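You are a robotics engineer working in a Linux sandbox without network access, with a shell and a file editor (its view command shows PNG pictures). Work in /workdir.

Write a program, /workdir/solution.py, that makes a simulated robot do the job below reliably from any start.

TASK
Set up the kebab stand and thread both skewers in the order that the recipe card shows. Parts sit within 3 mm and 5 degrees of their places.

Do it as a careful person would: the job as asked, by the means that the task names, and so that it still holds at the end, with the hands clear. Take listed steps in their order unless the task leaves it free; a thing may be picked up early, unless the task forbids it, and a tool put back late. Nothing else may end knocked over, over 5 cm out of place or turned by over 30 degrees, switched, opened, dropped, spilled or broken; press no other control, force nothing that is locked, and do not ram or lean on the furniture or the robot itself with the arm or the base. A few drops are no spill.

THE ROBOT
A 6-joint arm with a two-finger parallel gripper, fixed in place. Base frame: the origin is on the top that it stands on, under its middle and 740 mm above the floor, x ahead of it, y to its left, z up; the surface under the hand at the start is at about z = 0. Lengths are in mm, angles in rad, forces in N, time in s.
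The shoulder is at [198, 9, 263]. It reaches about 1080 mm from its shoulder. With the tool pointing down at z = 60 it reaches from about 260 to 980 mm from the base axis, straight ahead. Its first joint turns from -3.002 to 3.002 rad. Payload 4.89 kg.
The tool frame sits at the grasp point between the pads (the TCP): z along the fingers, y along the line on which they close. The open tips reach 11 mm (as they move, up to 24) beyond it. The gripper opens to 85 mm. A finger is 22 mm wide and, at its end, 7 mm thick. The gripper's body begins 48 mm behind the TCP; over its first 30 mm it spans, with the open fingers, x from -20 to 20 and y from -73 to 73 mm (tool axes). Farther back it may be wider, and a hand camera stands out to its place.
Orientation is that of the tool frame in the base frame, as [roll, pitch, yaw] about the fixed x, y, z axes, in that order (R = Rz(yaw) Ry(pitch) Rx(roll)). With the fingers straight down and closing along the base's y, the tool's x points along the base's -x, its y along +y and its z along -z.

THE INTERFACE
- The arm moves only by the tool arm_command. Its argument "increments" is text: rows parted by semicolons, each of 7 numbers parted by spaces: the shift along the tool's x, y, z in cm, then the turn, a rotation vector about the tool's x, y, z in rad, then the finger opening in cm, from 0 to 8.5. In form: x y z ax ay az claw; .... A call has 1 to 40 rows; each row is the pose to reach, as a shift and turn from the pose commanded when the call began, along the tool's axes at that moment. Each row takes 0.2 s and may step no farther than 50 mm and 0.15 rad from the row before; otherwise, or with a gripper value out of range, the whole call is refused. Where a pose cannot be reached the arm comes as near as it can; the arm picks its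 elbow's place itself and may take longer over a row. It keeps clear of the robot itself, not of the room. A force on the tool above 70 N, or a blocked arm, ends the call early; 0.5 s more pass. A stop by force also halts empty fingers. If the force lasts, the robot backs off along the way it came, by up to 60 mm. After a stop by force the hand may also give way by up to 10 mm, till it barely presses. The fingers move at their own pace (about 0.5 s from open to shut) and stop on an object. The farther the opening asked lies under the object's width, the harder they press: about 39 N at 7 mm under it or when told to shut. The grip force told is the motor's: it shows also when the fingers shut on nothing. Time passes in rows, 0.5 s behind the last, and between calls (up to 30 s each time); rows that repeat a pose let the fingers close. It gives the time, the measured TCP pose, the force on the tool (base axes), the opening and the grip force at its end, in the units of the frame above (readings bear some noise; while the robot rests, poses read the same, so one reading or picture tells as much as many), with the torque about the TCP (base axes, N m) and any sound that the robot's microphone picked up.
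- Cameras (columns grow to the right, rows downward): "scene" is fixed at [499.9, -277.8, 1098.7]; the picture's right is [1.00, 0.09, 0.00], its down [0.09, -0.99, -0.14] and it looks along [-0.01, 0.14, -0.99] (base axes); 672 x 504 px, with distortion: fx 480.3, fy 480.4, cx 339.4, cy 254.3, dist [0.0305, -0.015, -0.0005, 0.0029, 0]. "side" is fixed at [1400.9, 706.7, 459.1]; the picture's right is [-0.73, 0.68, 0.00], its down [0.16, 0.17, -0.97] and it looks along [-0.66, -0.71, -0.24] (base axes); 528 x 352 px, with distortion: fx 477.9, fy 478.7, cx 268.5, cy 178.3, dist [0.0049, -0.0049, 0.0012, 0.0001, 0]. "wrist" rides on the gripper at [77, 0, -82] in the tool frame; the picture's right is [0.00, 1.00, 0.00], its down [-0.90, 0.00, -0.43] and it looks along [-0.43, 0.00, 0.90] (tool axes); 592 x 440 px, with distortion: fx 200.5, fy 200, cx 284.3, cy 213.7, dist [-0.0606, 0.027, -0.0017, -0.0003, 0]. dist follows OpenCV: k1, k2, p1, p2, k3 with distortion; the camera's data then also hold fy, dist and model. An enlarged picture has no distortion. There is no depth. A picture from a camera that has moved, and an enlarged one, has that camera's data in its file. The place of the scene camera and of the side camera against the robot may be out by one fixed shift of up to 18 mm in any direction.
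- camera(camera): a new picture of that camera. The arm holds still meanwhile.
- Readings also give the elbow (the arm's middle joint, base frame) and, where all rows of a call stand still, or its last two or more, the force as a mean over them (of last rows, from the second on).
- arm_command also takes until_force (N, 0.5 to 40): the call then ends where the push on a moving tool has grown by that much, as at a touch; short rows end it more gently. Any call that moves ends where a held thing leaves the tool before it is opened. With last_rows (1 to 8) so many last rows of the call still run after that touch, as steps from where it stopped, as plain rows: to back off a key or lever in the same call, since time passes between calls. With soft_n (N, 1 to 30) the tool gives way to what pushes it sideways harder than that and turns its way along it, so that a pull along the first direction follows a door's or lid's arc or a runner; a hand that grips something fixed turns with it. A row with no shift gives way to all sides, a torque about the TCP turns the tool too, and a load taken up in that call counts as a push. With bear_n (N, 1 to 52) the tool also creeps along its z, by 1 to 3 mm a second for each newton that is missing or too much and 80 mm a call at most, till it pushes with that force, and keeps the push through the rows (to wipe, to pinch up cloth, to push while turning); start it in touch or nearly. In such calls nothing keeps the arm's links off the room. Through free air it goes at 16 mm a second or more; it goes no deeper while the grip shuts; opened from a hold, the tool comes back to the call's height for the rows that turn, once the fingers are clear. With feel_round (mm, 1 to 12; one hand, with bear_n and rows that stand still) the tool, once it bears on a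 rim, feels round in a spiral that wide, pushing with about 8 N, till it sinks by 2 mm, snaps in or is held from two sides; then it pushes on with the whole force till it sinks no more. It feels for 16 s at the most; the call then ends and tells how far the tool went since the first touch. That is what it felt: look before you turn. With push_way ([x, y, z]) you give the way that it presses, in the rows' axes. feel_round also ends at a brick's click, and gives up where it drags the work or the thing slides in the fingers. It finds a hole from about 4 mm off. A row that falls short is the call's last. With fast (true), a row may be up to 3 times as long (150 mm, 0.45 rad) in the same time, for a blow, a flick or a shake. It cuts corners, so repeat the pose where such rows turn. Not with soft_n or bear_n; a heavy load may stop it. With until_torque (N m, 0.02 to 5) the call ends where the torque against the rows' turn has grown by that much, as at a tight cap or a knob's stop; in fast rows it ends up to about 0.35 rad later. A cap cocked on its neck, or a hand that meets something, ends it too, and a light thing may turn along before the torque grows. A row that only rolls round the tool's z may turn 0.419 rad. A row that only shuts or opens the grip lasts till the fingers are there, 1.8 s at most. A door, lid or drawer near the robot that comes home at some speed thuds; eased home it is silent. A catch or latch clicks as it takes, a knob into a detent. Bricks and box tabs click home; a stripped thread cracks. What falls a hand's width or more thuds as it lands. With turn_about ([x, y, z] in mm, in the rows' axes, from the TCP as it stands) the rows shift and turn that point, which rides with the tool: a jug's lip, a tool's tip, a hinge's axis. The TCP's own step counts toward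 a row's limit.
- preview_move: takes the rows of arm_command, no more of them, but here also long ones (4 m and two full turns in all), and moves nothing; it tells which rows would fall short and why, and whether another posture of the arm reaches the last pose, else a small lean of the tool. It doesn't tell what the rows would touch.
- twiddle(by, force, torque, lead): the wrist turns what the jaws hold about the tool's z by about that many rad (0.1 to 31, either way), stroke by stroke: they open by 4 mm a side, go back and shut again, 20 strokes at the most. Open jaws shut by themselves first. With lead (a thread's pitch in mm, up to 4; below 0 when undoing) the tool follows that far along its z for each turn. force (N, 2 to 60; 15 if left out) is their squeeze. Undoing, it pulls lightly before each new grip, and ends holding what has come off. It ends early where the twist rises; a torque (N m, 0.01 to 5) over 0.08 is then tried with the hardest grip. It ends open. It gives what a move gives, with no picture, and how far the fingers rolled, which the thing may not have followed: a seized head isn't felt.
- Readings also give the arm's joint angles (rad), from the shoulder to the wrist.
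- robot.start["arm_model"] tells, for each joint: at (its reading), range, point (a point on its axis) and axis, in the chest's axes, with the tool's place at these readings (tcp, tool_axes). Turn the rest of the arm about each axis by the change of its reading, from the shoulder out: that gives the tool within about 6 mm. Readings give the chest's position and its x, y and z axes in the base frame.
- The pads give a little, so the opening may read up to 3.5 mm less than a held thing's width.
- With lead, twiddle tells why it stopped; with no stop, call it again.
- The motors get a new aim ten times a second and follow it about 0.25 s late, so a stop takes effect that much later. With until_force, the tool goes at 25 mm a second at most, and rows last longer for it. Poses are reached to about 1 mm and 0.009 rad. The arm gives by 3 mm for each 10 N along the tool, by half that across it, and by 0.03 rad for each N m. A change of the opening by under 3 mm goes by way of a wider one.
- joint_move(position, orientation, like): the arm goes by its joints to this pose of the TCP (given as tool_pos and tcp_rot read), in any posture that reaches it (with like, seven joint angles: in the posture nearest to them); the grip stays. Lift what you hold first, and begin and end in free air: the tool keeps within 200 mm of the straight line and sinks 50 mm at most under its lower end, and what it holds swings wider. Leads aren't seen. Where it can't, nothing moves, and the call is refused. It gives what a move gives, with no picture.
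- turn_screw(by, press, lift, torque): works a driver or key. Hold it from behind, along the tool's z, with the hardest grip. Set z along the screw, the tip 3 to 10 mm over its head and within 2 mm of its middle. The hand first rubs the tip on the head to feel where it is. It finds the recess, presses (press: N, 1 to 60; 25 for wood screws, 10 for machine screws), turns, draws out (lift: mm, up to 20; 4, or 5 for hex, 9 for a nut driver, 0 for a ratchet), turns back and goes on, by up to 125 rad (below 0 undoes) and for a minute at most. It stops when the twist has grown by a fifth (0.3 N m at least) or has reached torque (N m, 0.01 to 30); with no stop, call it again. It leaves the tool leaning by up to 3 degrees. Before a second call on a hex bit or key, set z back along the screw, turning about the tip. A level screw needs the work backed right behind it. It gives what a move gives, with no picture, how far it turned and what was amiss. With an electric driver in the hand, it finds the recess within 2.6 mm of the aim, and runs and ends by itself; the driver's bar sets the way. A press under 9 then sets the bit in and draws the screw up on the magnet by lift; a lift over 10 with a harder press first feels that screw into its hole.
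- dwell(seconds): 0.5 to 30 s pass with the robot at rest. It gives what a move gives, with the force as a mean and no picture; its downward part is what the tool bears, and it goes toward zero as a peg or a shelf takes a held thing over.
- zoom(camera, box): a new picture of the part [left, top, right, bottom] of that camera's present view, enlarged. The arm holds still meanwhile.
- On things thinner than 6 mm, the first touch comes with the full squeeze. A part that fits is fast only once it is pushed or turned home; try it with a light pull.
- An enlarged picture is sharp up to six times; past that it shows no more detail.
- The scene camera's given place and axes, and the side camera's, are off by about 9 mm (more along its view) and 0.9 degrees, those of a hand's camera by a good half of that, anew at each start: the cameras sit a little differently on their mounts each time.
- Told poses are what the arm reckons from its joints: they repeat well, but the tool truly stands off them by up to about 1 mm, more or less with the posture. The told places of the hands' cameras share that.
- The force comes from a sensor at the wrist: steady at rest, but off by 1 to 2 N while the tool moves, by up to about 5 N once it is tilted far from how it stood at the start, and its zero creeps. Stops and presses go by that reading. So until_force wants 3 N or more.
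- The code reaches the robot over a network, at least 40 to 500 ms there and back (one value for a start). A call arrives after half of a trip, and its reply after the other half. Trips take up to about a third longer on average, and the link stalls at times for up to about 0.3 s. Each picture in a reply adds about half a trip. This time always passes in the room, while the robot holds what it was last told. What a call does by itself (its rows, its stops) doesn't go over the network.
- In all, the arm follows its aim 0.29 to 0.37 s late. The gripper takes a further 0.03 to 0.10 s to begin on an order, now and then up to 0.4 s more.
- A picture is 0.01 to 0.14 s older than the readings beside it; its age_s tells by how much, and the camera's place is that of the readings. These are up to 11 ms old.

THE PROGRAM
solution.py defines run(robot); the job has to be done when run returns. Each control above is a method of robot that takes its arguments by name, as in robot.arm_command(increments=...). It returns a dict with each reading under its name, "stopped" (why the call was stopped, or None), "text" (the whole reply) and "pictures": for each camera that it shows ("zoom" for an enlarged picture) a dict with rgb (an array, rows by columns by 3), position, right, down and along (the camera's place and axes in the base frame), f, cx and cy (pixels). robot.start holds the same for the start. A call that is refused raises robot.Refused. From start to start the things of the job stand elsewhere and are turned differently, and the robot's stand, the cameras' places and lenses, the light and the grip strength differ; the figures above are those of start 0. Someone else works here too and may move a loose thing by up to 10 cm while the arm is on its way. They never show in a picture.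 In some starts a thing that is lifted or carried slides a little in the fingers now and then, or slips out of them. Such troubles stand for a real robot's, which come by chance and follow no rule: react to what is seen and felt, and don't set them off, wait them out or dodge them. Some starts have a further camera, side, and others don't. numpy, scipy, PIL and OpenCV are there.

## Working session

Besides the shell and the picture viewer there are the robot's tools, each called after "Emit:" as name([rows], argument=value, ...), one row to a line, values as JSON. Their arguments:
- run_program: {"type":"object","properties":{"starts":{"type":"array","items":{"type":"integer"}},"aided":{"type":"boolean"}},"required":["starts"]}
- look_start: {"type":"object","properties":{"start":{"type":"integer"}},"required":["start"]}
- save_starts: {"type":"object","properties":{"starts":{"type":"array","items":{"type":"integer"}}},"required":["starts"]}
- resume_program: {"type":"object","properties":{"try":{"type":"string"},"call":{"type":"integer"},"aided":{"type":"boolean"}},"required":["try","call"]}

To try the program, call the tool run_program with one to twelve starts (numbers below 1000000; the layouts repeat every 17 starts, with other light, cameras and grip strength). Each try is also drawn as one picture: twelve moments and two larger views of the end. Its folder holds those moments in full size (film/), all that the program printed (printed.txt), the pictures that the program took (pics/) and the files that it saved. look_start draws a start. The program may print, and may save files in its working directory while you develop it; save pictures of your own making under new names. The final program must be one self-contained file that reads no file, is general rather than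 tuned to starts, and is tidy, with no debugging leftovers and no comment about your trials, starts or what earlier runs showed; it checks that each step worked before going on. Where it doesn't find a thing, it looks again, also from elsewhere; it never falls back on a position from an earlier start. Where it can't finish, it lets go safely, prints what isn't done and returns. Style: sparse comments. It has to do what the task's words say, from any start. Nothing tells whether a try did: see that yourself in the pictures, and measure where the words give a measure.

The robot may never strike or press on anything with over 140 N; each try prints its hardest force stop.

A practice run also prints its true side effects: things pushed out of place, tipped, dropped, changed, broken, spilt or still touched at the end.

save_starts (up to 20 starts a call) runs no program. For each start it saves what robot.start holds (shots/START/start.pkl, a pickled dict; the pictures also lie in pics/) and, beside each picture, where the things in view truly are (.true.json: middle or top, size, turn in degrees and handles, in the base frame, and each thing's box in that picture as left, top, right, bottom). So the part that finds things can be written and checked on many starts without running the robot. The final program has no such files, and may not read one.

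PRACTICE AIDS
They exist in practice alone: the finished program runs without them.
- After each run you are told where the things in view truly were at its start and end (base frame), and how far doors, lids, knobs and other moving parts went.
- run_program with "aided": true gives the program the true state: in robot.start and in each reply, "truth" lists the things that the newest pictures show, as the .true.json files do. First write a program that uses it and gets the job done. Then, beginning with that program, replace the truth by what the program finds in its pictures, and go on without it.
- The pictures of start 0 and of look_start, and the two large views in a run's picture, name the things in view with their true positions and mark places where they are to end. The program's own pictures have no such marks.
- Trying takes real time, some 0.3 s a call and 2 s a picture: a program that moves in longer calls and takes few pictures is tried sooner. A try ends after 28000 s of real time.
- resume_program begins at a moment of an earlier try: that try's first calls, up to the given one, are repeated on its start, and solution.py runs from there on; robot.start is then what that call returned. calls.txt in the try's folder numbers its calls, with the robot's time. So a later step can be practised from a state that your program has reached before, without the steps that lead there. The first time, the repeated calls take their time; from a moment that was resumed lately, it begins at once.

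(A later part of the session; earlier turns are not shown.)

View /workdir/tmp/a.png

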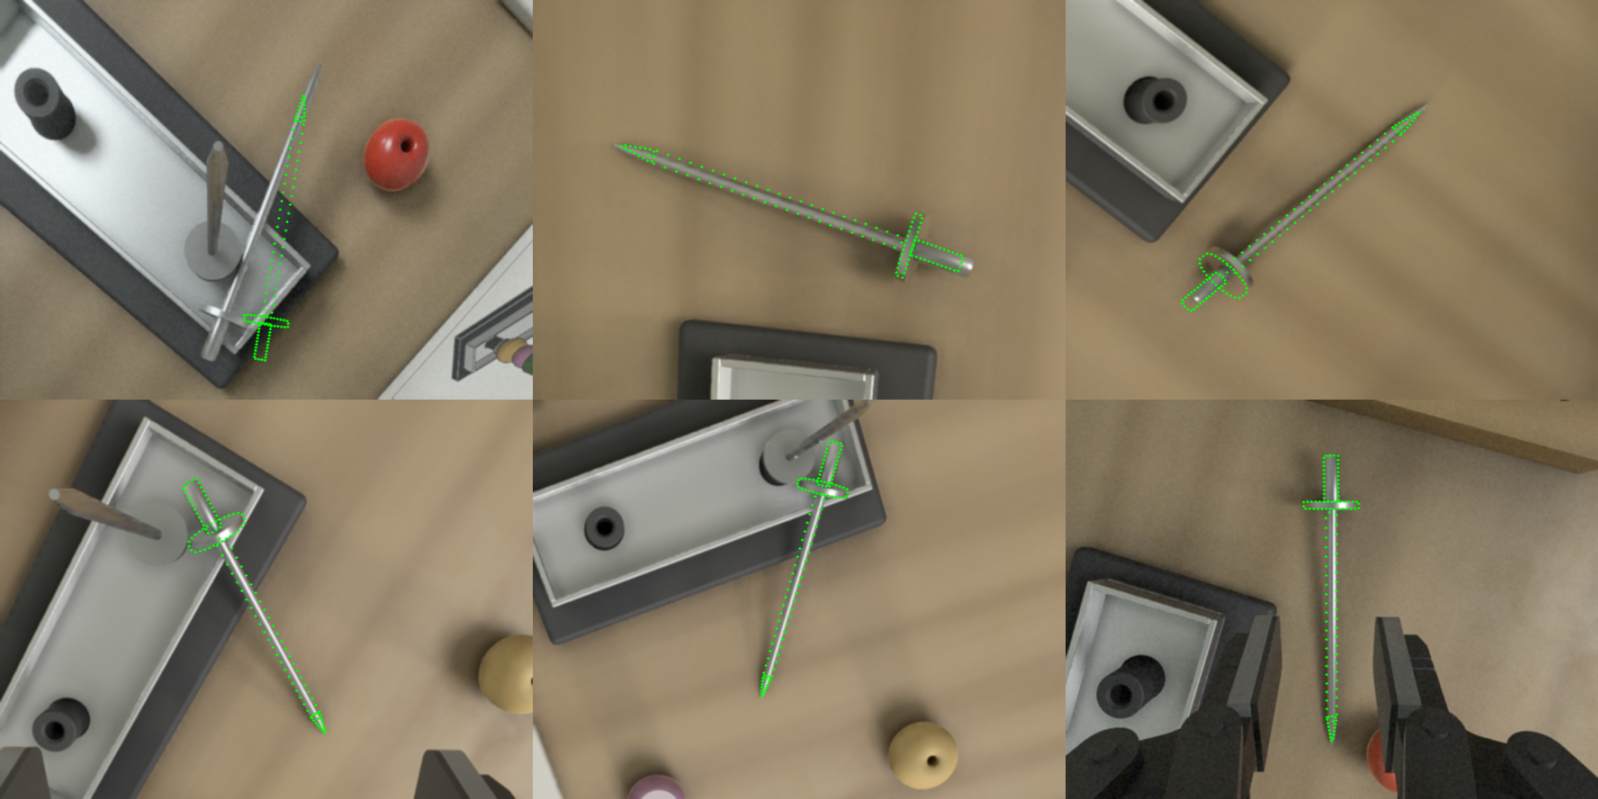

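```bash
cd /workdir && wc -l src/*.py && cat build.sh && cat src/a_geom.py src/b_things.py src/c_arm.py
```

```text
  245 src/a_geom.py
   44 src/b_things.py
  199 src/c_arm.py
   75 src/d_grips.py
   50 src/e_view.py
  195 src/f_fit.py
  146 src/g_find.py
  326 src/h_eyes.py
  226 src/i_job.py
 1506 total
#!/bin/bash
# ./build.sh final | ./build.sh ["'trough','skewer'"]  (kinds that the dev wrapper drops once)
cd /workdir; if [ "$1" = final ]; then cat src/*.py > solution.py; else cat src/*.py dev_log.py | sed "s/^DROP=\[\]/DROP=[$1]/" > solution.py; fi; python -c "import ast;ast.parse(open('/workdir/solution.py').read())"; python -m pyflakes solution.py 2>/dev/null | head; wc -l solution.py
"""Sets up the kebab stand and threads both skewers in the order of the recipe card.

Lengths are in mm. A pose is a 4 x 4 matrix in the base frame.
"""
import collections
import itertools
import re

import cv2
import numpy as np
from scipy import ndimage
from scipy.optimize import linear_sum_assignment
from scipy.spatial.transform import Rotation

UP = np.array([0.0, 0.0, 1.0])
DEG = np.pi / 180


class Trouble(Exception):
    """A step did not work."""


class NoWay(Trouble):
    """The arm cannot get where it should."""


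# ---------------------------------------------------------------- geometry

def unit(v):
    return v / np.maximum(np.linalg.norm(v, axis=-1, keepdims=True), 1e-9)


def shift(x=0.0, y=0.0, z=0.0):
    pose = np.eye(4)
    pose[:3, 3] = x, y, z
    return pose


def turn(x=0.0, y=0.0, z=0.0):
    pose = np.eye(4)
    pose[:3, :3] = Rotation.from_rotvec([x, y, z]).as_matrix()
    return pose


def nudge(step):
    return shift(*step[:3]) @ turn(*step[3:])


def step_between(a, b):
    """The shift and the rotation vector from pose a to pose b, in a's axes."""
    d = np.linalg.inv(a) @ b
    return np.r_[d[:3, 3], Rotation.from_matrix(d[:3, :3]).as_rotvec()]


def apart(a, b):
    step = step_between(a, b)
    return np.linalg.norm(step[:3]), np.linalg.norm(step[3:])


def close(a, b, mm, rad=np.pi):
    far, turned = apart(a, b)
    return far < mm and turned <= rad


def line(a, b, mm=8.0, rad=0.05):
    step = step_between(a, b)
    count = int(max(np.linalg.norm(step[:3]) / mm, np.linalg.norm(step[3:]) / rad)) + 1
    return np.array([a @ nudge(step * k / count) for k in range(1, count + 1)])


def apply(pose, points):
    return np.asarray(points, float) @ np.swapaxes(pose[..., :3, :3], -1, -2) + pose[..., None, :3, 3]


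def along_axis(centre, axis):
    """A pose whose z is the axis and whose y is level."""
    axis = unit(np.asarray(axis, float))
    y = unit(np.cross(UP, axis)) if abs(axis[2]) < 0.99999 else np.array([0.0, 1.0, 0.0])
    pose = shift(*centre)
    pose[:3, :3] = np.column_stack([np.cross(y, axis), y, axis])
    return pose


def levelled(pose, z=0.0):
    return shift(*pose[:2, 3], z) @ turn(z=np.arctan2(pose[1, 0], pose[0, 0]))


def lean(pose):
    return np.arccos(np.clip(pose[2, 2], -1, 1))


def ring(radius, z, count=40, x=0.0, y=0.0):
    a = np.arange(count) * 2 * np.pi / count
    return np.column_stack([x + radius * np.cos(a), y + radius * np.sin(a), np.full(count, float(z))])


def grid(xs, ys, zs):
    return np.array(list(itertools.product(xs, ys, zs)), float)


class Solid:
    """A box or a drum with rounded edges; with two sides of no length it is a rod."""

    def __init__(self, pose, half, radius=0.0, drum=False):
        self.inverse, self.half, self.radius, self.drum = np.linalg.inv(pose), np.array(half, float), radius, drum
        self.top = pose[2, 3] + np.abs(pose[2, :3]) @ self.half + radius

    def distance(self, points):
        local = np.abs(points @ self.inverse[:3, :3].T + self.inverse[:3, 3])
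        if self.drum:
            local[..., 0], local[..., 1] = np.hypot(local[..., 0], local[..., 1]), 0
        over = local - self.half
        outside = np.maximum(over, 0)
        return np.sqrt(np.einsum('...i,...i', outside, outside)) + np.minimum(over.max(-1), 0) - self.radius

    def hides(self, points, eye):
        start, end = apply(self.inverse, points), apply(self.inverse, [eye])
        half = self.half + self.radius
        crossings = (np.array([[-half], [half]]) - start) / (end - start + 1e-9)
        return np.maximum(crossings.min(0).max(1), 0.01) < np.minimum(crossings.max(0).min(1), 1)


def rod_distance(points, a, b):
    d = b - a
    t = np.clip(((points - a) * d).sum(-1) / (d * d).sum(-1), 0, 1)
    return np.linalg.norm(points - a - t[..., None] * d, axis=-1)


# ---------------------------------------------------------------- the robot's shape

DOWN = turn(np.pi)
PLATE = Solid(shift(6, -42, 83), (136, 170, 17))
MAST = [Solid(shift(-89, -171, 430), (0, 0, 330), 42), Solid(shift(-89, -171, 885), (0, 0, 45), 105)]
MAST_SWING = -2.4
COLUMN = [Solid(shift(60, 0, 200), (0, 0, 75), 76), Solid(shift(0, 0, -40), (0, 0, 60), 115)]


def finger_reach(width):
    """How far the fingertips reach beyond the TCP at this opening."""
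    return np.sqrt(57.15 ** 2 - (width / 2 - 5.1) ** 2) - 32.7


def hand_balls(width):
    """The hand as balls (x, y, z, radius) in the tool frame."""
    tip, gap = finger_reach(width), width / 2
    finger = [(x, gap + y, tip, 0) for x in (-11, 0, 11) for y in (0, 7)]
    finger += [(x, gap + 4.5, tip - z, 4.5) for x in (-6.5, 0, 6.5) for z in (6, 13)]
    finger += [(x, gap + 7, tip - z, 7) for x in (-4.5, 4.5) for z in (21, 32)]
    finger += [(0, gap + 17, tip - 50, 17), (0, gap / 2 + 35, tip - 75, 21), (0, 52, tip - 100, 22), (0, 20, -70, 22)]
    finger = np.array(finger, float)
    body = [(0, 0, -69, 21), (0, 0, -105, 42), (0, 0, -140, 44), (-45, 0, -83, 24), (-45, 0, -103, 24),
            (82, 0, -90, 25), (55, 0, -106, 13)]
    return np.vstack([finger, finger * [1, -1, 1, 1], body])


def hand_solids(pose, width):
    """The parts of the hand that hide things from its camera."""
    tip, gap = finger_reach(width), width / 2
    solids = [Solid(pose @ shift(0, 0, -85), (22, 75, 38))]
    for side in (1, -1):
        solids += [Solid(pose @ shift(0, side * (gap + 4), tip - 19), (11.5, 4.5, 19.5)),
                   Solid(pose @ shift(0, side * (gap + 11), tip - 32), (9, 5, 22)),
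                   Solid(pose @ shift(0, side * (gap + 24), tip - 70), (18, 24, 25))]
    return solids


class Kinematics:
    """The arm in its elbow-up posture, solved in closed form."""

    def __init__(self, start):
        model = start['arm_model']
        real = [i for i, axis in enumerate(model['axis']) if any(axis)]
        point, axis, limit = (np.array(model[key], float)[real] for key in ('point', 'axis', 'range'))
        self.shoulder = np.array(start['chest position']) + point[0]
        self.upper, self.fore = (np.linalg.norm(np.cross(point[i + 1] - point[i], axis[1])) for i in (1, 2))
        self.offset = (point[4] - point[0]) @ axis[1]
        self.wrist = (point[4] - point[5]) @ axis[4]
        self.hand = (np.array(model['tcp']) - point[4]) @ axis[5]
        self.low = np.maximum(limit[:, 0] + 0.04, [-9, -1.0, 0.25, -9, 0.3, -9])
        self.high = np.minimum(limit[:, 1] - 0.04, [9, 9, 2.72, 9, np.pi - 0.3, 9])

    @staticmethod
    def _plane(swing):
        out = np.column_stack([np.cos(swing), np.sin(swing), 0 * swing])
        return out, np.cross(UP, out)

    def joints(self, poses):
        """Joint angles for each pose; not numbers where it is out of reach."""
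        poses = np.reshape(poses, (-1, 4, 4))
        x, z = poses[:, :3, 0], poses[:, :3, 2]
        centre = poses[:, :3, 3] - self.hand * z - self.shoulder
        with np.errstate(invalid='ignore'):
            swing = np.arctan2(centre[:, 1], centre[:, 0]) - np.arcsin(self.offset / np.hypot(*centre[:, :2].T))
            swing = (swing + np.pi) % (2 * np.pi) - np.pi
            out, side = self._plane(swing)
            link = unit(np.cross(z, side))
            end = centre - self.wrist * link
            far, high = (end * out).sum(1), end[:, 2]
            bend = np.arccos((far ** 2 + high ** 2 - self.upper ** 2 - self.fore ** 2) / (2 * self.upper * self.fore))
            lift = np.arctan2(far, high) - np.arctan2(self.fore * np.sin(bend), self.upper + self.fore * np.cos(bend))
            return np.column_stack([swing, lift, bend, lift + bend - np.arctan2(-link[:, 2], (link * out).sum(1)),
                                    np.arccos((z * side).sum(1)),
                                    np.arctan2(-(x * np.cross(z, link)).sum(1), -(x * link).sum(1))])

    def forward(self, q):
        """The tool's poses, and the elbow, the forearm's end and the axes out, side and link."""
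        out, side = self._plane(q[:, 0])
        sin, cos = (lambda a: np.sin(a)[:, None]), (lambda a: np.cos(a)[:, None])
        elbow = self.shoulder + self.upper * (sin(q[:, 1]) * out + cos(q[:, 1]) * UP)
        end = elbow + self.fore * (sin(q[:, 1] + q[:, 2]) * out + cos(q[:, 1] + q[:, 2]) * UP)
        pitch = q[:, 1] + q[:, 2] - q[:, 3]
        link = cos(pitch) * out - sin(pitch) * UP
        z = np.cross(side, link) * sin(q[:, 4]) + side * cos(q[:, 4])
        x = -link * cos(q[:, 5]) - np.cross(z, link) * sin(q[:, 5])
        poses = np.tile(np.eye(4), (len(q), 1, 1))
        poses[:, :3] = np.stack([x, np.cross(z, x), z, end + self.offset * side + self.wrist * link + self.hand * z], -1)
        return poses, (elbow, end, out, side, link)

    def arm_balls(self, q):
        """The tool's poses, and balls that cover the links; the wrist's come last."""
        poses, (elbow, end, _, side, link) = self.forward(q)
        corner = end + self.offset * side
        balls = [(self.shoulder + t * (elbow - self.shoulder) + 138 * side, 56) for t in (0.25, 0.4, 0.55, 0.7, 0.85)]
        balls += [(elbow + t * side, 66) for t in (-5, 50, 105, 155)]
        balls += [(elbow + t * (end - elbow) + 7 * side, 44) for t in np.linspace(0.15, 0.9, 9)]
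        balls += [(end + t * side, 48) for t in (-25, 20, 75)]
        balls += [(corner + t * link, 48) for t in (-25, 30, self.wrist)]
        balls += [(corner + self.wrist * link + t * poses[:, :3, 2], 46) for t in (-25, 35, 70)]
        return poses, np.stack([c for c, _ in balls], 1), np.array([r for _, r in balls], float)

    def self_gap(self, q, arm, hand):
        """The least distance between parts of the robot; arm and hand are (centres, radii)."""
        _, (elbow, end, out, side, link) = self.forward(q)
        centres, radii = np.concatenate([arm[0], hand[0]], 1), np.r_[arm[1], hand[1]]
        gaps = [solid.distance(centres) - radii for solid in MAST + [PLATE]]
        centres, radii = centres[:, len(arm[1]) - 9:], radii[len(arm[1]) - 9:]
        gaps += [solid.distance(centres) - radii for solid in COLUMN]
        elbow, end, side = elbow[:, None], end[:, None], side[:, None]
        gaps.append(rod_distance(centres, self.shoulder - 5 * side, self.shoulder + 160 * side) - radii - 80)
        gaps.append(rod_distance(centres, self.shoulder + 138 * side, elbow + 138 * side) - radii - 58)
        gaps.append(rod_distance(hand[0], elbow + 7 * side, end + 7 * side) - hand[1] - 45)
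        gap = np.min([g.min(1) for g in gaps], 0)
        ahead = ((end[:, 0] + self.wrist * link - self.shoulder) * out).sum(1)
        inside = np.all((q > self.low) & (q < self.high), 1) & (ahead > 60)
        return np.where(inside, gap, -100.0)


# ---------------------------------------------------------------- the things

# Width, height and radius of the edges.
FOODS = {'potato': (39, 28, 12), 'shallot': (35, 24, 6), 'zucchini': (40, 20, 1), 'tomato': (32, 27, 12)}
SOCKETS, SOCKET_TOP, STAND_TOP, HOLDER_TOP, BOARD_TOP = (-50, 50), 36.0, 12.0, 26.0, 10.0
FOOT, DISC, TIP = 21.0, 3.0, 122.0
FALLEN = shift(-50, 0, 13) @ turn(y=95.5 * DEG)
CARD_FACE = shift(0, -3, 10.5) @ turn(59 * DEG)
FLAT = ('stand', 'trough', 'holder', 'board')

# A piece of food has its origin in its middle, a skewer under its disc, the card under its front edge
# and any other thing under its middle. The last solid of the card is the wall behind it.
SOLIDS = {
    'stand': [(shift(z=6), (100, 50, 6), 0)] + [(shift(x, 0, 24), (10, 10, 12), 0, True) for x in SOCKETS],
    'trough': [(shift(z=2), (90, 29, 2), 0)] + [(shift(x, 0, 8.5), (2, 29, 8.5), 0) for x in (-88, 88)]
              + [(shift(0, y, 8.5), (90, 2, 8.5), 0) for y in (-27, 27)],
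    'holder': [(shift(z=13), (75, 25, 13), 0)],
    'board': [(shift(z=5), (140, 85, 5), 0)],
    'skewer': [(shift(z=(TIP - FOOT) / 2), (0, 0, (TIP + FOOT) / 2 - 3), 3), (shift(z=1.5), (13, 13, 1.5), 0, True)],
    'card': [(CARD_FACE @ shift(0, 149, -3), (212, 151, 6), 0), (CARD_FACE @ shift(0, 130, -80), (175, 130, 80), 0),
             (shift(0, 695, 0), (3000, 500, 3000), 0)],
    **{kind: [(np.eye(4), np.array([width, width, height]) / 2 - edge, edge, True)] for kind, (width, height, edge) in FOODS.items()},
}
BALLS = {
    'trough': [(*p, 8.5) for p in grid(np.linspace(-84, 84, 9), (-23, 0, 23), (8.5,))],
    'skewer': [(0, 0, z, 4) for z in np.linspace(4 - FOOT, TIP - 4, 12)] + [(0, 0, 2, 13)],
    **{kind: [(0, 0, 0, size[0] / 2)] for kind, size in FOODS.items()},
}


class Thing:
    """The doubt tells by how much the pose may be off; the seat is where it sits on the stand, once it does."""

    def __init__(self, kind, pose, doubt=0.0):
        self.kind, self.pose, self.doubt, self.seat = kind, pose, doubt, None

    @property
    def place(self):
        return self.pose[:3, 3]

    def solids(self):
        return [Solid(self.pose @ pose, *shape) for pose, *shape in SOLIDS[self.kind]]


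# ---------------------------------------------------------------- moving

LEVER = np.array([750.0, 750.0, 600.0, 350.0, 300.0, 120.0])
MARGIN, CRUISE = 20.0, 30.0


class Arm:
    """Moves the robot along paths that keep clear of itself and of the known things."""

    def __init__(self, robot, things):
        self.robot, self.things, self.kin = robot, things, Kinematics(robot.start)
        self.random = np.random.default_rng(0)
        self.opening, self.load, self.hold = 85.0, None, None
        self.barred, self.shunned = [], []
        self._read(robot.start)

    def _read(self, reply):
        self.pose = shift(*reply['tool_pos'])
        self.pose[:3, :3] = Rotation.from_euler('xyz', reply['tcp_rot']).as_matrix()
        self.q = np.delete(reply['joint angles'], 2)
        self.width, self.squeeze = reply['gripper_width'], reply['grip_force']
        if self.load:
            self.load.pose = self.pose @ self.hold

    def solids(self):
        _, centres, radii = self.kin.arm_balls(self.q[None])
        links = [Solid(shift(*centre), (0, 0, 0), 0.8 * radius) for centre, radius in zip(centres[0], radii)]
        return hand_solids(self.pose, self.width) + links + MAST + COLUMN + [PLATE]

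    def gauge(self, opening, load=None, skip=(), floor=0.0):
        """A function of joint angles: the gaps to the robot itself and to the room."""
        balls = hand_balls(opening)
        if load:
            extra = np.array(BALLS[load[0]], float)
            balls = np.vstack([balls, np.column_stack([apply(load[1], extra[:, :3]), extra[:, 3]])])
        solids = [solid for thing in self.things if thing is not self.load and thing not in skip
                  for solid in thing.solids()]

        def gaps(q):
            valid = np.isfinite(q).all(1)
            q = np.nan_to_num(q)
            poses, centres, radii = self.kin.arm_balls(q)
            hand = apply(poses, balls[:, :3])
            own = self.kin.self_gap(q, (centres, radii), (hand, balls[:, 3]))
            for bar in self.barred:
                own = np.minimum(own, np.linalg.norm((q - bar) * LEVER, axis=1) - 40)
            centres, radii = np.concatenate([centres, hand], 1), np.r_[radii, balls[:, 3]]
            low = centres[..., 2] - radii
            room, radii = low - floor, np.broadcast_to(radii, low.shape)
            for solid in solids:
                near = low < solid.top + 50
                room[near] = np.minimum(room[near], solid.distance(centres[near]) - radii[near])
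            return np.where(valid, own, -100), room.min(1)
        return gaps

    def _transit_gap(self):
        gaps = self.gauge(self.width, self.load and (self.load.kind, self.hold), floor=CRUISE)

        def gap(q):
            own, room = gaps(q)
            return np.minimum(own + MARGIN - 4, room)
        return gap

    @staticmethod
    def _between(a, b, mm=14.0):
        return np.linspace(a, b, int(np.linalg.norm((b - a) * LEVER) / mm) + 2)

    def route(self, goal, effort):
        """Joint angles from here to the goal, as the corners of a free path."""
        ends = np.vstack([self.q, self.kin.joints(goal)])
        gap = self._transit_gap()
        at_ends = gap(ends)
        if at_ends[1] < -CRUISE:
            raise NoWay('the arm cannot get there')

        def advance(a, b):
            """The farthest free point from a toward b, and whether it is b."""
            q = self._between(a, b)
            away = np.linalg.norm((q[:, None] - ends) * LEVER, axis=2)
            bad = np.flatnonzero(gap(q) < np.minimum(MARGIN, (at_ends - 2 + 0.08 * away).min(1)))
            return (b, True) if not len(bad) else (q[max(bad[0] - 2, 0)], False)

        def raised(pose, level):
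            return self.kin.joints(shift(z=max(level - pose[2, 3], 0)) @ pose)[0]

        paths = ([ends[0], raised(self.pose, level), raised(goal, level), ends[1]] for level in (0, 130, 210, 280, 380))
        path = next((p for p in paths if np.isfinite(p).all() and all(advance(a, b)[1] for a, b in zip(p, p[1:]))), None)
        if path is None:
            path = self._grow(ends, advance, effort)
        for _ in range(15 * (len(path) > 4) * len(path)):
            i, j = sorted(self.random.choice(len(path) - 1, 2))
            a, b = (path[k] + self.random.random() * (path[k + 1] - path[k]) for k in (i, j))
            if i < j and advance(a, b)[1]:
                path = path[:i + 1] + [a, b] + path[j + 1:]
        return path

    def _grow(self, ends, advance, effort):
        """Grows a random tree from either end until the two meet."""
        trees = [([end], [0]) for end in ends]
        low, high = np.maximum(self.kin.low, -3.0), np.minimum(self.kin.high, 3.5)
        low[0], high[0] = max(low[0], ends[:, 0].min() - 0.6), min(high[0], ends[:, 0].max() + 0.6)
        for step in range(effort):
            aim = self.random.uniform(low, high)
            if self.random.random() < 0.6:
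                aim = np.where(self.random.random(6) < 0.5, aim, ends[self.random.integers(2)])
            for k in (step % 2, 1 - step % 2):
                nodes, parents = trees[k]
                far = np.linalg.norm((np.array(nodes) - aim) * LEVER, axis=1)
                i, meeting = int(far.argmin()), k != step % 2
                if not meeting:
                    aim = nodes[i] + (aim - nodes[i]) * min(1.0, 350 / max(far[i], 1))
                aim, whole = advance(nodes[i], aim)
                if np.array_equal(aim, nodes[i]) and not whole:
                    break
                nodes.append(aim)
                parents.append(i)
                if meeting and whole:
                    halves = []
                    for nodes, parents in trees:
                        chain = [len(nodes) - 1]
                        while chain[-1]:
                            chain.append(parents[chain[-1]])
                        halves.append([nodes[i] for i in chain])
                    return halves[0][::-1] + halves[1][1:]
        raise NoWay('no free path')

    def _rows(self, poses):
        rows = [np.r_[step_between(self.pose, pose) * [0.1, 0.1, 0.1, 1, 1, 1], self.opening / 10] for pose in poses]
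        return '; '.join(' '.join(f'{value:.4f}' for value in row) for row in rows)

    def _allowed(self, poses):
        """Asks the controller where the path passes close to the robot itself."""
        q = self.kin.joints(poses)
        if self.gauge(self.width)(q)[0].min() > 25:
            return True
        short = re.search(r'fall short\D*(\d+)', self.robot.preview_move(increments=self._rows(poses))['text'])
        if short:
            self.barred.append(np.nan_to_num(q[int(short.group(1)) - 1]))
        return not short

    def _send(self, poses, **guard):
        """Runs the rows; tells whether a force ended them."""
        reply = self.robot.arm_command(increments=self._rows(poses), **guard)
        self._read(reply)
        if self.load and reply['stopped'] and 'left' in reply['stopped']:
            if not self.holding():
                raise Trouble('it slipped from the fingers')
            return self._send(poses[int(np.argmin([apart(self.pose, pose)[0] for pose in poses])):], **guard)
        return bool(reply['stopped'])

    def travel(self, goal, effort=4000):
        for _ in range(6):
            path = self.route(goal, effort)
            q = np.vstack([self._between(a, b, 3.0) for a, b in zip(path, path[1:])])
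            poses = self.kin.forward(q)[0]
            pace = np.clip(1.2 * self._transit_gap()(q), 14, 42)
            time = np.max([np.linalg.norm(np.diff(poses[:, :3, 3], axis=0), axis=1) / pace[1:],
                           np.linalg.norm(np.diff(poses[:, :3, :3], axis=0), axis=(1, 2)) / 0.17,
                           np.abs(np.diff(q, axis=0)).max(1) / 0.16], 0).cumsum()
            rows = poses[1:][np.searchsorted(time, np.linspace(0, time[-1], int(time[-1]) + 2)[1:])]
            rows[-1] = goal
            for part in np.array_split(rows, (len(rows) - 1) // 40 + 1):
                if not self._allowed(part):
                    break
                if self._send(part):
                    raise Trouble('the arm met something on its way')
                if apart(self.pose, part[-1])[0] > 10:
                    break
            else:
                return
        raise NoWay('the arm cannot get there')

    def slide(self, goal, mm=20.0, force=None):
        """Goes straight; tells whether it touched something on the way."""
        rows = line(self.pose, goal, max(mm, apart(self.pose, goal)[0] / 38), 0.1)
        if not self._allowed(rows):
            raise NoWay('the arm would meet itself')
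        return self._send(rows, **({'until_force': force} if force else {}))

    def feel_round(self, mm):
        """Presses down in a small spiral until the held thing finds its way in."""
        self._send([self.pose] * 4, bear_n=8, feel_round=mm, push_way=list(-self.pose[2, :3]))

    def grip(self, opening):
        self.opening = float(np.clip(opening, 0, 85))
        self._send([self.pose] * 2)

    def pinch(self, width, force):
        """Shuts the fingers little by little until they press with this force."""
        for opening in np.arange(width - 4.5, width - 11, -1.5):
            self.grip(opening)
            if self.squeeze >= force:
                return

    def holding(self):
        self._read(self.robot.dwell(seconds=1.0))
        return self.squeeze > 1 and self.width > 2
```

```bash
cd /workdir && cat src/d_grips.py src/e_view.py src/f_fit.py
```

```text
# ---------------------------------------------------------------- choosing a grip

HOVER = 70.0
WIDTH = {'trough': 58.0, 'skewer': 5.0, **{kind: float(size[0]) for kind, size in FOODS.items()}}
Stance = collections.namedtuple('Stance', 'cost pose opening')


def holds(kind):
    """The ways to hold a thing, the best first: (cost, the thing's pose in the tool frame)."""
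    if kind == 'trough':
        ways = [(abs(tilt) / 15 + abs(x) / 12, (x, 0, 4 + 11 * np.sin(abs(tilt) * DEG)), tilt, finger_reach(57))
                for tilt in (0, 12, -12, 24, -24, 36, -36, 48, -48) for x in (0, 20, -20, 40, -40)]
    elif kind == 'skewer':
        ways = [(abs(tilt) / 15 + 2 * (tilt > 10) + (depth > 12) + (z > 90), (0, 0, z), tilt, depth)
                for tilt in (0, 10, -12, -24, -36, -48, -60, -72, -84) for z, depth in ((80, 8), (98, 8), (80, 20))]
        ways += [(8 + depth - 19 + z / 50, (0, 0, z), tilt, depth)
                 for z, tilt in ((38, -62), (48, -72), (58, -80), (68, -86)) for depth in (19, 20, 21, 22)]
    else:
        ways = [(abs(tilt) / 12 + (depth - 12) / 5, (0, 0, min(abs(tilt), 60) / 14), tilt, depth)
                for tilt in (0, 15, -15, 30, 45, 60, 75, 90) for depth in (12, 15, 18)]
    ways = [(cost, np.linalg.inv(shift(*at) @ DOWN @ turn(y=tilt * DEG) @ shift(z=-depth)))
            for cost, at, tilt, depth in ways]
    return sorted(ways, key=lambda way: way[0])


def stance(arm, kind, place, hold, rise, next_to=None):
    """The best tool pose that holds a thing at this place and can rise from it.

    With next_to, the joint angles at the thing's goal, the thing is yet to be taken there.
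    """
    taking, near = next_to is not None, arm.q if next_to is None else next_to
    spins = np.arange(0, 360, 180 if kind == 'trough' else 10) * DEG
    poses = np.array([place @ turn(z=spin) for spin in spins]) @ np.linalg.inv(hold)
    q = arm.kin.joints(np.array([shift(z=z) @ poses for z in np.linspace(0, rise, 5)]))
    flat = [thing for thing in arm.things if thing.kind in FLAT]
    itself = [thing for thing in arm.things if thing.kind == kind and close(thing.pose, place, 5)]

    def least(opening, **options):
        return [gap.reshape(5, -1).min(0) for gap in arm.gauge(opening, **options)(q)]

    def way(other):
        return np.linalg.norm((q[-len(spins):] - other) * LEVER, axis=1)

    travel = (way(near) + way(arm.q) * taking) / 400 + 8 * sum(way(shunned) < 150 for shunned in arm.shunned)
    travel += 8 * ((q[-len(spins):, 0] < MAST_SWING) != (near[0] < MAST_SWING))
    best, shut = Stance(np.inf, None, None), least(WIDTH[kind], skip=itself)[1]
    for extra, surcharge in ((24, 0), (14, 1), (8, 4)) if taking else ((12, 0),):
        opening = WIDTH[kind] + extra
        own, room = least(opening, skip=flat, floor=-50)
        cost = travel + surcharge + np.maximum(min(14, extra / 2) - room, 0) / 2.5 + np.maximum(22 - own, 0) / 8
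        if taking:
            cost += np.maximum(18 - least(opening, skip=flat + itself, floor=-50)[1], 0) / 6
        free = (own > 0) & (room > 2.5) & (np.minimum(shut, least(opening, skip=itself)[1]) > 1.2)
        k = int(np.where(free, cost, np.inf).argmin())
        if free[k] and cost[k] < best.cost:
            best = Stance(cost[k], poses[k], opening)
    return best


def choose_grip(arm, thing, goal, rise):
    """The stance for taking a thing that suits its goal as well."""
    best = Stance(np.inf, None, None)
    flips = [np.eye(4)] + [turn(np.pi)] * int(thing.kind in FOODS and lean(thing.pose) > 60 * DEG)
    least = (np.linalg.norm(goal[:3, 3] - thing.place) + np.linalg.norm(arm.pose[:3, 3] - thing.place)) / 500
    for cost, hold in holds(thing.kind):
        if cost + least + 1 > best.cost:
            break
        there = stance(arm, thing.kind, goal, hold, rise)
        for flip in flips * int(there.cost < np.inf):
            here = stance(arm, thing.kind, thing.pose @ flip, hold, HOVER, arm.kin.joints(there.pose)[0])
            if cost + here.cost + there.cost < best.cost:
                best = here._replace(cost=cost + here.cost + there.cost)
    return best


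# ---------------------------------------------------------------- pictures

def camera_pose(picture):
    pose = shift(*picture['position'])
    axes = np.column_stack([picture['right'], picture['down'], picture['along']])
    pose[:3, :3] = Rotation.from_matrix(axes).as_matrix()
    return pose


def sample(image, pixels):
    flat = pixels.reshape(-1, 2).astype(np.float32)
    flat = np.resize(flat, (len(flat) // 1000 + 1, 1000, 2))
    values = cv2.remap(image, flat, None, cv2.INTER_LINEAR, borderMode=cv2.BORDER_REPLICATE)
    return values.reshape(-1, *image.shape[2:])[:pixels.size // 2].reshape(*pixels.shape[:-1], *image.shape[2:])


class View:
    """A picture without distortion, as log green, log red/green and log blue/green."""

    def __init__(self, picture, correction, in_the_way):
        rgb = np.asarray(picture['rgb'], np.float32)
        self.f, self.centre = picture['f'], np.array([picture['cx'], picture['cy']])
        self.size = np.array(rgb.shape[1::-1])
        self.covered = np.ones(rgb.shape[:2], np.float32)
        if 'dist' in picture:
            lens = np.array([[self.f, 0, picture['cx']], [0, picture['fy'], picture['cy']], [0, 0, 1]])
            ideal = np.array([[self.f, 0, picture['cx']], [0, self.f, picture['cy']], [0, 0, 1]])
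            maps = cv2.initUndistortRectifyMap(lens, np.array(picture['dist'], float), None, ideal,
                                               rgb.shape[1::-1], cv2.CV_32FC1)
            rgb = cv2.remap(rgb, *maps, cv2.INTER_LINEAR, borderMode=cv2.BORDER_REPLICATE)
            self.covered = cv2.remap(self.covered, *maps, cv2.INTER_NEAREST)
        self.covered[[0, 1, -2, -1]] = self.covered[:, [0, 1, -2, -1]] = 0
        red, green, blue = np.log(cv2.GaussianBlur(rgb, (0, 0), 0.8) + 6).transpose(2, 0, 1)
        self.colour = np.dstack([green, red - green, blue - green])
        self.told = camera_pose(picture)
        self.pose = self.told @ correction
        self.in_the_way = in_the_way

    def project(self, points, pose=None):
        pose = self.pose if pose is None else pose
        local = (np.asarray(points, float) - pose[:3, 3]) @ pose[:3, :3]
        return self.centre + self.f * local[..., :2] / np.maximum(local[..., 2:], 1.0)

    def shows(self, points, solids=()):
        shown = sample(self.covered, self.project(points)) > 0.99
        for solid in [*self.in_the_way, *solids]:
            shown &= ~solid.hides(points, self.pose[:3, 3])
        return shown


# ---------------------------------------------------------------- measuring by edges

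def block(x, y, low, high, radius):
    ball = radius * unit(grid(*[(-1, -0.4, 0.4, 1)] * 3))
    corners = grid((radius - x, x - radius), (radius - y, y - radius), (low + radius, high - radius))
    return (corners[:, None] + ball).reshape(-1, 3)


def rod(start, end, samples):
    return Outline(np.vstack([ring(*start), ring(*end)]), samples)


def food_outline(profile, bore, face):
    top = profile[-1][1]
    parts = [Outline(np.vstack([ring(r, side * z) for r, z in profile for side in (1, -1)]), 60)]
    parts += [Outline(ring(bore, side * top), 24, side, True) for side in (1, -1)]
    return parts + [Outline(ring(face, side * top), 48, side) for side in (1, -1) if face]


# The hull of some points; it may lie on the upper or lower face, and may be the rim of a dark hole.
Outline = collections.namedtuple('Outline', 'points samples face hole', defaults=(0, False))
THROUGH = np.cos(14 * DEG)
OUTLINES = {
    'stand': [Outline(block(100.2, 50.2, 0, STAND_TOP, 4), 150)] + [Outline(ring(4.2, SOCKET_TOP, x=x), 16, 1, True) for x in SOCKETS],
    'trough': [Outline(block(90, 29, 0, 17, 0.5), 80)] + [Outline(ring(11, 3.5, x=x), 40) for x in SOCKETS]
              + [Outline(grid((wall - 90, 90 - wall), (wall - 29, 29 - wall), (17,)), 60) for wall in (0, 3)],
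    'holder': [Outline(block(75, 25, 0, HOLDER_TOP, 4), 100)],
    'board': [Outline(block(140, 85, 0, BOARD_TOP, 3), 100)],
    'card': [Outline(apply(CARD_FACE, grid((-210, 210), (0, 297), (0,))), 150)],
    'skewer': [rod((13, 0), (13, DISC), 48), rod((2.5, 5), (2.5, TIP - 12), 48), rod((2.4, TIP - 12), (0.3, TIP), 12)],
    'fallen': [rod((13, 0), (13, DISC), 30), rod((2.5, 5), (2.5, TIP - 12), 48), rod((2.4, TIP - 12), (0.3, TIP), 16),
               rod((3.3, -FOOT), (3.3, 0), 30)],
    'potato': food_outline([(19.7, 0), (19, 4), (16.7, 8), (12.6, 11.5), (8, 13.5), (4, 14)], 3.9, 0),
    'shallot': food_outline([(17.6, 0), (17, 4), (15.5, 8), (12.2, 12)], 4.15, 12.2),
    'zucchini': food_outline([(20, 0), (20, 8), (19, 10)], 4.15, 18.7),
    'tomato': food_outline([(15.75, 0), (15, 4), (12.8, 8), (8.8, 11.6), (4.5, 13.3)], 3.6, 0),
}


def outline(view, kind, pose, others):
    """The points of a thing's outlines that the view shows, their normals in the picture, and which ring a hole."""
    eye = apply(np.linalg.inv(pose), [view.pose[:3, 3]])[0]
    points, normals, holes = [], [], []
    for cloud, count, face, hole in OUTLINES[kind]:
        facing = face * unit(eye - cloud.mean(0))[2]
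        if face and facing < 0.2:
            continue
        pixels = view.project(apply(pose, cloud))
        loop = cv2.convexHull(pixels.astype(np.float32), returnPoints=False)[:, 0]
        loop = np.r_[loop, loop[0]]
        sides = np.diff(pixels[loop], axis=0)
        way = np.r_[0, np.linalg.norm(sides, axis=1).cumsum()]
        stops = (np.arange(count) + 0.5) * way[-1] / count
        points.append(np.column_stack([np.interp(stops, way, values) for values in cloud[loop].T]))
        normals.append(unit(sides[np.searchsorted(way, stops) - 1][:, ::-1] * [1, -1]))
        holes += [hole and (facing < THROUGH or kind not in FOODS)] * count
    shown = view.shows(apply(pose, np.vstack(points)), others)
    return np.vstack(points)[shown], np.vstack(normals)[shown], np.array(holes)[shown]


def edges(view, pixels, normals, holes, reach):
    """The strongest edges along each normal: their offsets in pixels, and strengths from 0 to 1."""
    steps = np.arange(-int(reach) - 3, int(reach) + 4)
    along = pixels[:, None] + steps[:, None] * normals[:, None]
    across = np.array([-2, 0, 2])[:, None, None, None] * (normals[:, None, ::-1] * [1, -1])
    change = ndimage.gaussian_filter1d(sample(view.colour, along + across).mean(0), 0.9, axis=1, order=1)
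    size = np.linalg.norm(change * [1, 2.5, 2.5], axis=2) * ((change @ [1, 0.7, 0] > 0) | ~holes[:, None])
    before, here, after = size[:, 1:-3], size[:, 2:-2], size[:, 3:-1]
    offsets = steps[2:-2] + 0.5 * np.clip((after - before) / np.maximum(2 * here - before - after, 1e-6), -1, 1)
    peaks = here * ((here >= before) & (here > after))
    best = np.argsort(-peaks, axis=1)[:, :6]
    peaks = np.take_along_axis(peaks, best, 1) ** 2
    return np.take_along_axis(offsets, best, 1), peaks / (peaks + 0.04 ** 2) * (peaks / (peaks[:, :1] + 1e-9)) ** 0.15


def slopes(view, pose, points, normals):
    """How far each point moves along its normal with a step of the thing, and of the camera."""
    relative = np.linalg.inv(view.pose) @ pose
    local = apply(relative, points)
    push = np.column_stack([normals, -(normals * local[:, :2]).sum(1) / local[:, 2]]) * view.f / local[:, 2:]
    own = push @ relative[:3, :3]
    return np.hstack([own, np.cross(points, own)]), -np.hstack([push, np.cross(local, push)])


class Fit:
    """Lays a thing's outlines on the edges in a view, or in a list of views.

    The doubt tells how far the pose may be off, along and about the axes of the pivot. The score is the
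    share of the outlines that lies on edges.
    """

    def __init__(self, view, kind, pose, doubt, others=(), pivot=None):
        views = view if isinstance(view, list) else [view]
        self.view, self.pose, self.score, self.count = views[0], pose, 0.0, 0
        pivot = pose if pivot is None else pivot
        local, doubt, gone = np.linalg.inv(pivot) @ pose, np.array(doubt, float), np.zeros(6)
        guesses = np.random.default_rng(0).normal(size=(400, 6)) * (np.arange(400) > 0)[:, None]
        grain = max(0.6, 0.2 * self.view.f / np.linalg.norm(pose[:3, 3] - self.view.pose[:3, 3]))
        for spread in (1.0, 0.3, 0.1, 0.03):
            points, normals, holes = zip(*[outline(view, kind, self.pose, others) for view in views])
            if min(map(len, points)) < 16:
                self.score = 0.0
                return
            pixels = [view.project(apply(self.pose, p)) for view, p in zip(views, points)]
            slope = np.vstack([slopes(view, pivot, apply(local, p), n)[0] for view, p, n in zip(views, points, normals)]) * doubt
            reach = min(2.5 * spread * np.linalg.norm(slope, axis=1).mean(), 70) + 4 * grain
            offsets, strengths = np.hstack([edges(*seen, reach) for seen in zip(views, pixels, normals, holes)])
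            points, normals, pixels = map(np.vstack, (points, normals, pixels))

            def nearness(steps, slack):
                return strengths * np.exp(-0.5 * ((offsets - (steps @ slope.T)[..., None]) / slack) ** 2)

            tries = spread * guesses[:len(guesses) if spread > 0.2 else 1]
            step = tries[np.argmax(nearness(tries, reach / 7).max(2).mean(1) - 0.01 * ((tries + gone) ** 2).sum(1))]
            for slack in np.geomspace(max(reach / 7, 1.5 * grain), max(reach / 20, 1.5 * grain), 8):
                shares = nearness(step, slack)
                shares /= shares.sum(1, keepdims=True) + 0.15
                weighted = slope.T * 0.15 / grain ** 2
                step = np.linalg.solve(weighted * shares.sum(1) @ slope + np.eye(6),
                                       weighted @ (shares * offsets).sum(1) - gone)
            gone += step
            pivot = pivot @ nudge(step * doubt)
            self.pose = pivot @ local
            self.score, self.count = nearness(step, 2 * grain).max(1).mean(), len(points)
            self.points, self.normals, self.weights = points, normals, shares.sum(1)
            self.pixels = pixels + normals * ((shares * offsets).sum(1) / (self.weights + 1e-9))[:, None]

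    @property
    def evidence(self):
        return (self.score - 0.2) * self.count


def fit_about(view, kind, pose, doubt, others, pivot):
    """The best of several fits that begin a little apart."""
    moves = [pivot @ nudge(step) @ np.linalg.inv(pivot) for step in np.vstack([np.diag(doubt), -np.diag(doubt)])
             if np.abs(step * [1, 1, 1, 60, 60, 60]).max() > 1]
    fits = [Fit(view, kind, move @ pose, doubt, others, move @ pivot) for move in [np.eye(4), *moves]]
    return max(fits, key=lambda fit: fit.score + 0.03 * (fit is fits[0]))


def hollow(view, kind, poses):
    """How well the near mouth of a piece's bore shows, for each pose: it is dark unless seen right through."""
    facing = (unit(view.pose[:3, 3] - poses[:, :3, 3]) * poses[:, :3, 2]).sum(1)
    poses = np.where(facing[:, None, None] > 0, poses, poses @ turn(np.pi))
    rings = np.vstack([ring(r, FOODS[kind][1] / 2 - 0.5, 12) for r in (1.5, 2.8, 5.5, 6.5)])
    inner, outer = sample(view.colour, view.project(apply(poses, rings))).reshape(-1, 2, 2, 12, 3).mean(2).swapaxes(0, 1)
    darker, other_hue = (outer - inner) @ [1, 0.7, 0], np.linalg.norm((outer - inner)[..., 1:], axis=2) - 0.1
    contrast = np.where(np.abs(facing)[:, None] > THROUGH, np.maximum(darker, other_hue), darker)
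    return np.tanh(contrast / 0.2).mean(1) * np.clip(5 * np.abs(facing) - 1.5, 0, 1)


def fit_piece(view, kind, pose, doubt, others, pivot):
    """Fits a piece of food: near the given pose, unless another way of lying fits clearly better."""
    first = Fit(view, kind, pose, doubt, others, pivot)
    moved = shift(*(first.pose - pose)[:3, 3])

    def tilted(tilts, step):
        return np.array([moved @ pose @ turn(z=side) @ turn(tilt * DEG) for tilt in tilts
                         for side in np.arange(0, 2 * np.pi, step * DEG / np.sin(tilt * DEG))])

    fine = tilted(range(2, 91, 4), 4)
    starts = [fine[hollow(view, kind, fine).argmax()], *tilted((25, 50, 70, 85), 28)]
    fits = [first] + [Fit(view, kind, start, (2, min(doubt[1], 2), 4, 0.1, 0.1, 0.1), others, moved @ pivot)
                      for start in starts]
    merits = [fit.evidence + 18 * (fit is first) for fit in fits] + 25 * hollow(view, kind, np.array([fit.pose for fit in fits]))
    return fits[merits.argmax()]


def hand_eye(groups):
    """The correction of the camera's mount that suits all fits, the thing's pose, and the worst miss in pixels.

    The fits of a group share a posture of the arm, and with it the arm's own small error.
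    """
    doubt = np.array([(6, 6, 12, 0.012, 0.012, 0.012), (30, 30, 0.5, 0.001, 0.001, 0.3)]
                     + [(0.7, 0.7, 0.7, 0.0015, 0.0015, 0.0015)] * len(groups))
    gone, start = np.zeros(doubt.shape), levelled(groups[-1][0].pose)
    for slack in (20, 5, 2, 1, 1, 1):
        correction, common, *errors = map(nudge, gone * doubt)
        normal, pull, worst = np.eye(gone.size), -gone.ravel(), 0.0
        for k, group in enumerate(groups):
            pose = start @ common @ errors[k]
            for fit in group:
                fit.view.pose = fit.view.told @ correction
                miss = ((fit.pixels - fit.view.project(apply(pose, fit.points))) * fit.normals).sum(1)
                slope = np.zeros((len(miss), *doubt.shape))
                slope[:, 1], slope[:, 0] = slopes(fit.view, pose, fit.points, fit.normals)
                slope[:, 2 + k] = slope[:, 1]
                slope = (slope * doubt).reshape(len(miss), -1)
                weighted = slope.T * 0.2 * fit.weights / (1 + (miss / slack) ** 2)
                normal, pull = normal + weighted @ slope, pull + weighted @ miss
                worst = max(worst, np.average(np.abs(miss), weights=fit.weights))
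        gone = gone + np.linalg.solve(normal, pull).reshape(gone.shape)
    return correction, pose, worst
```

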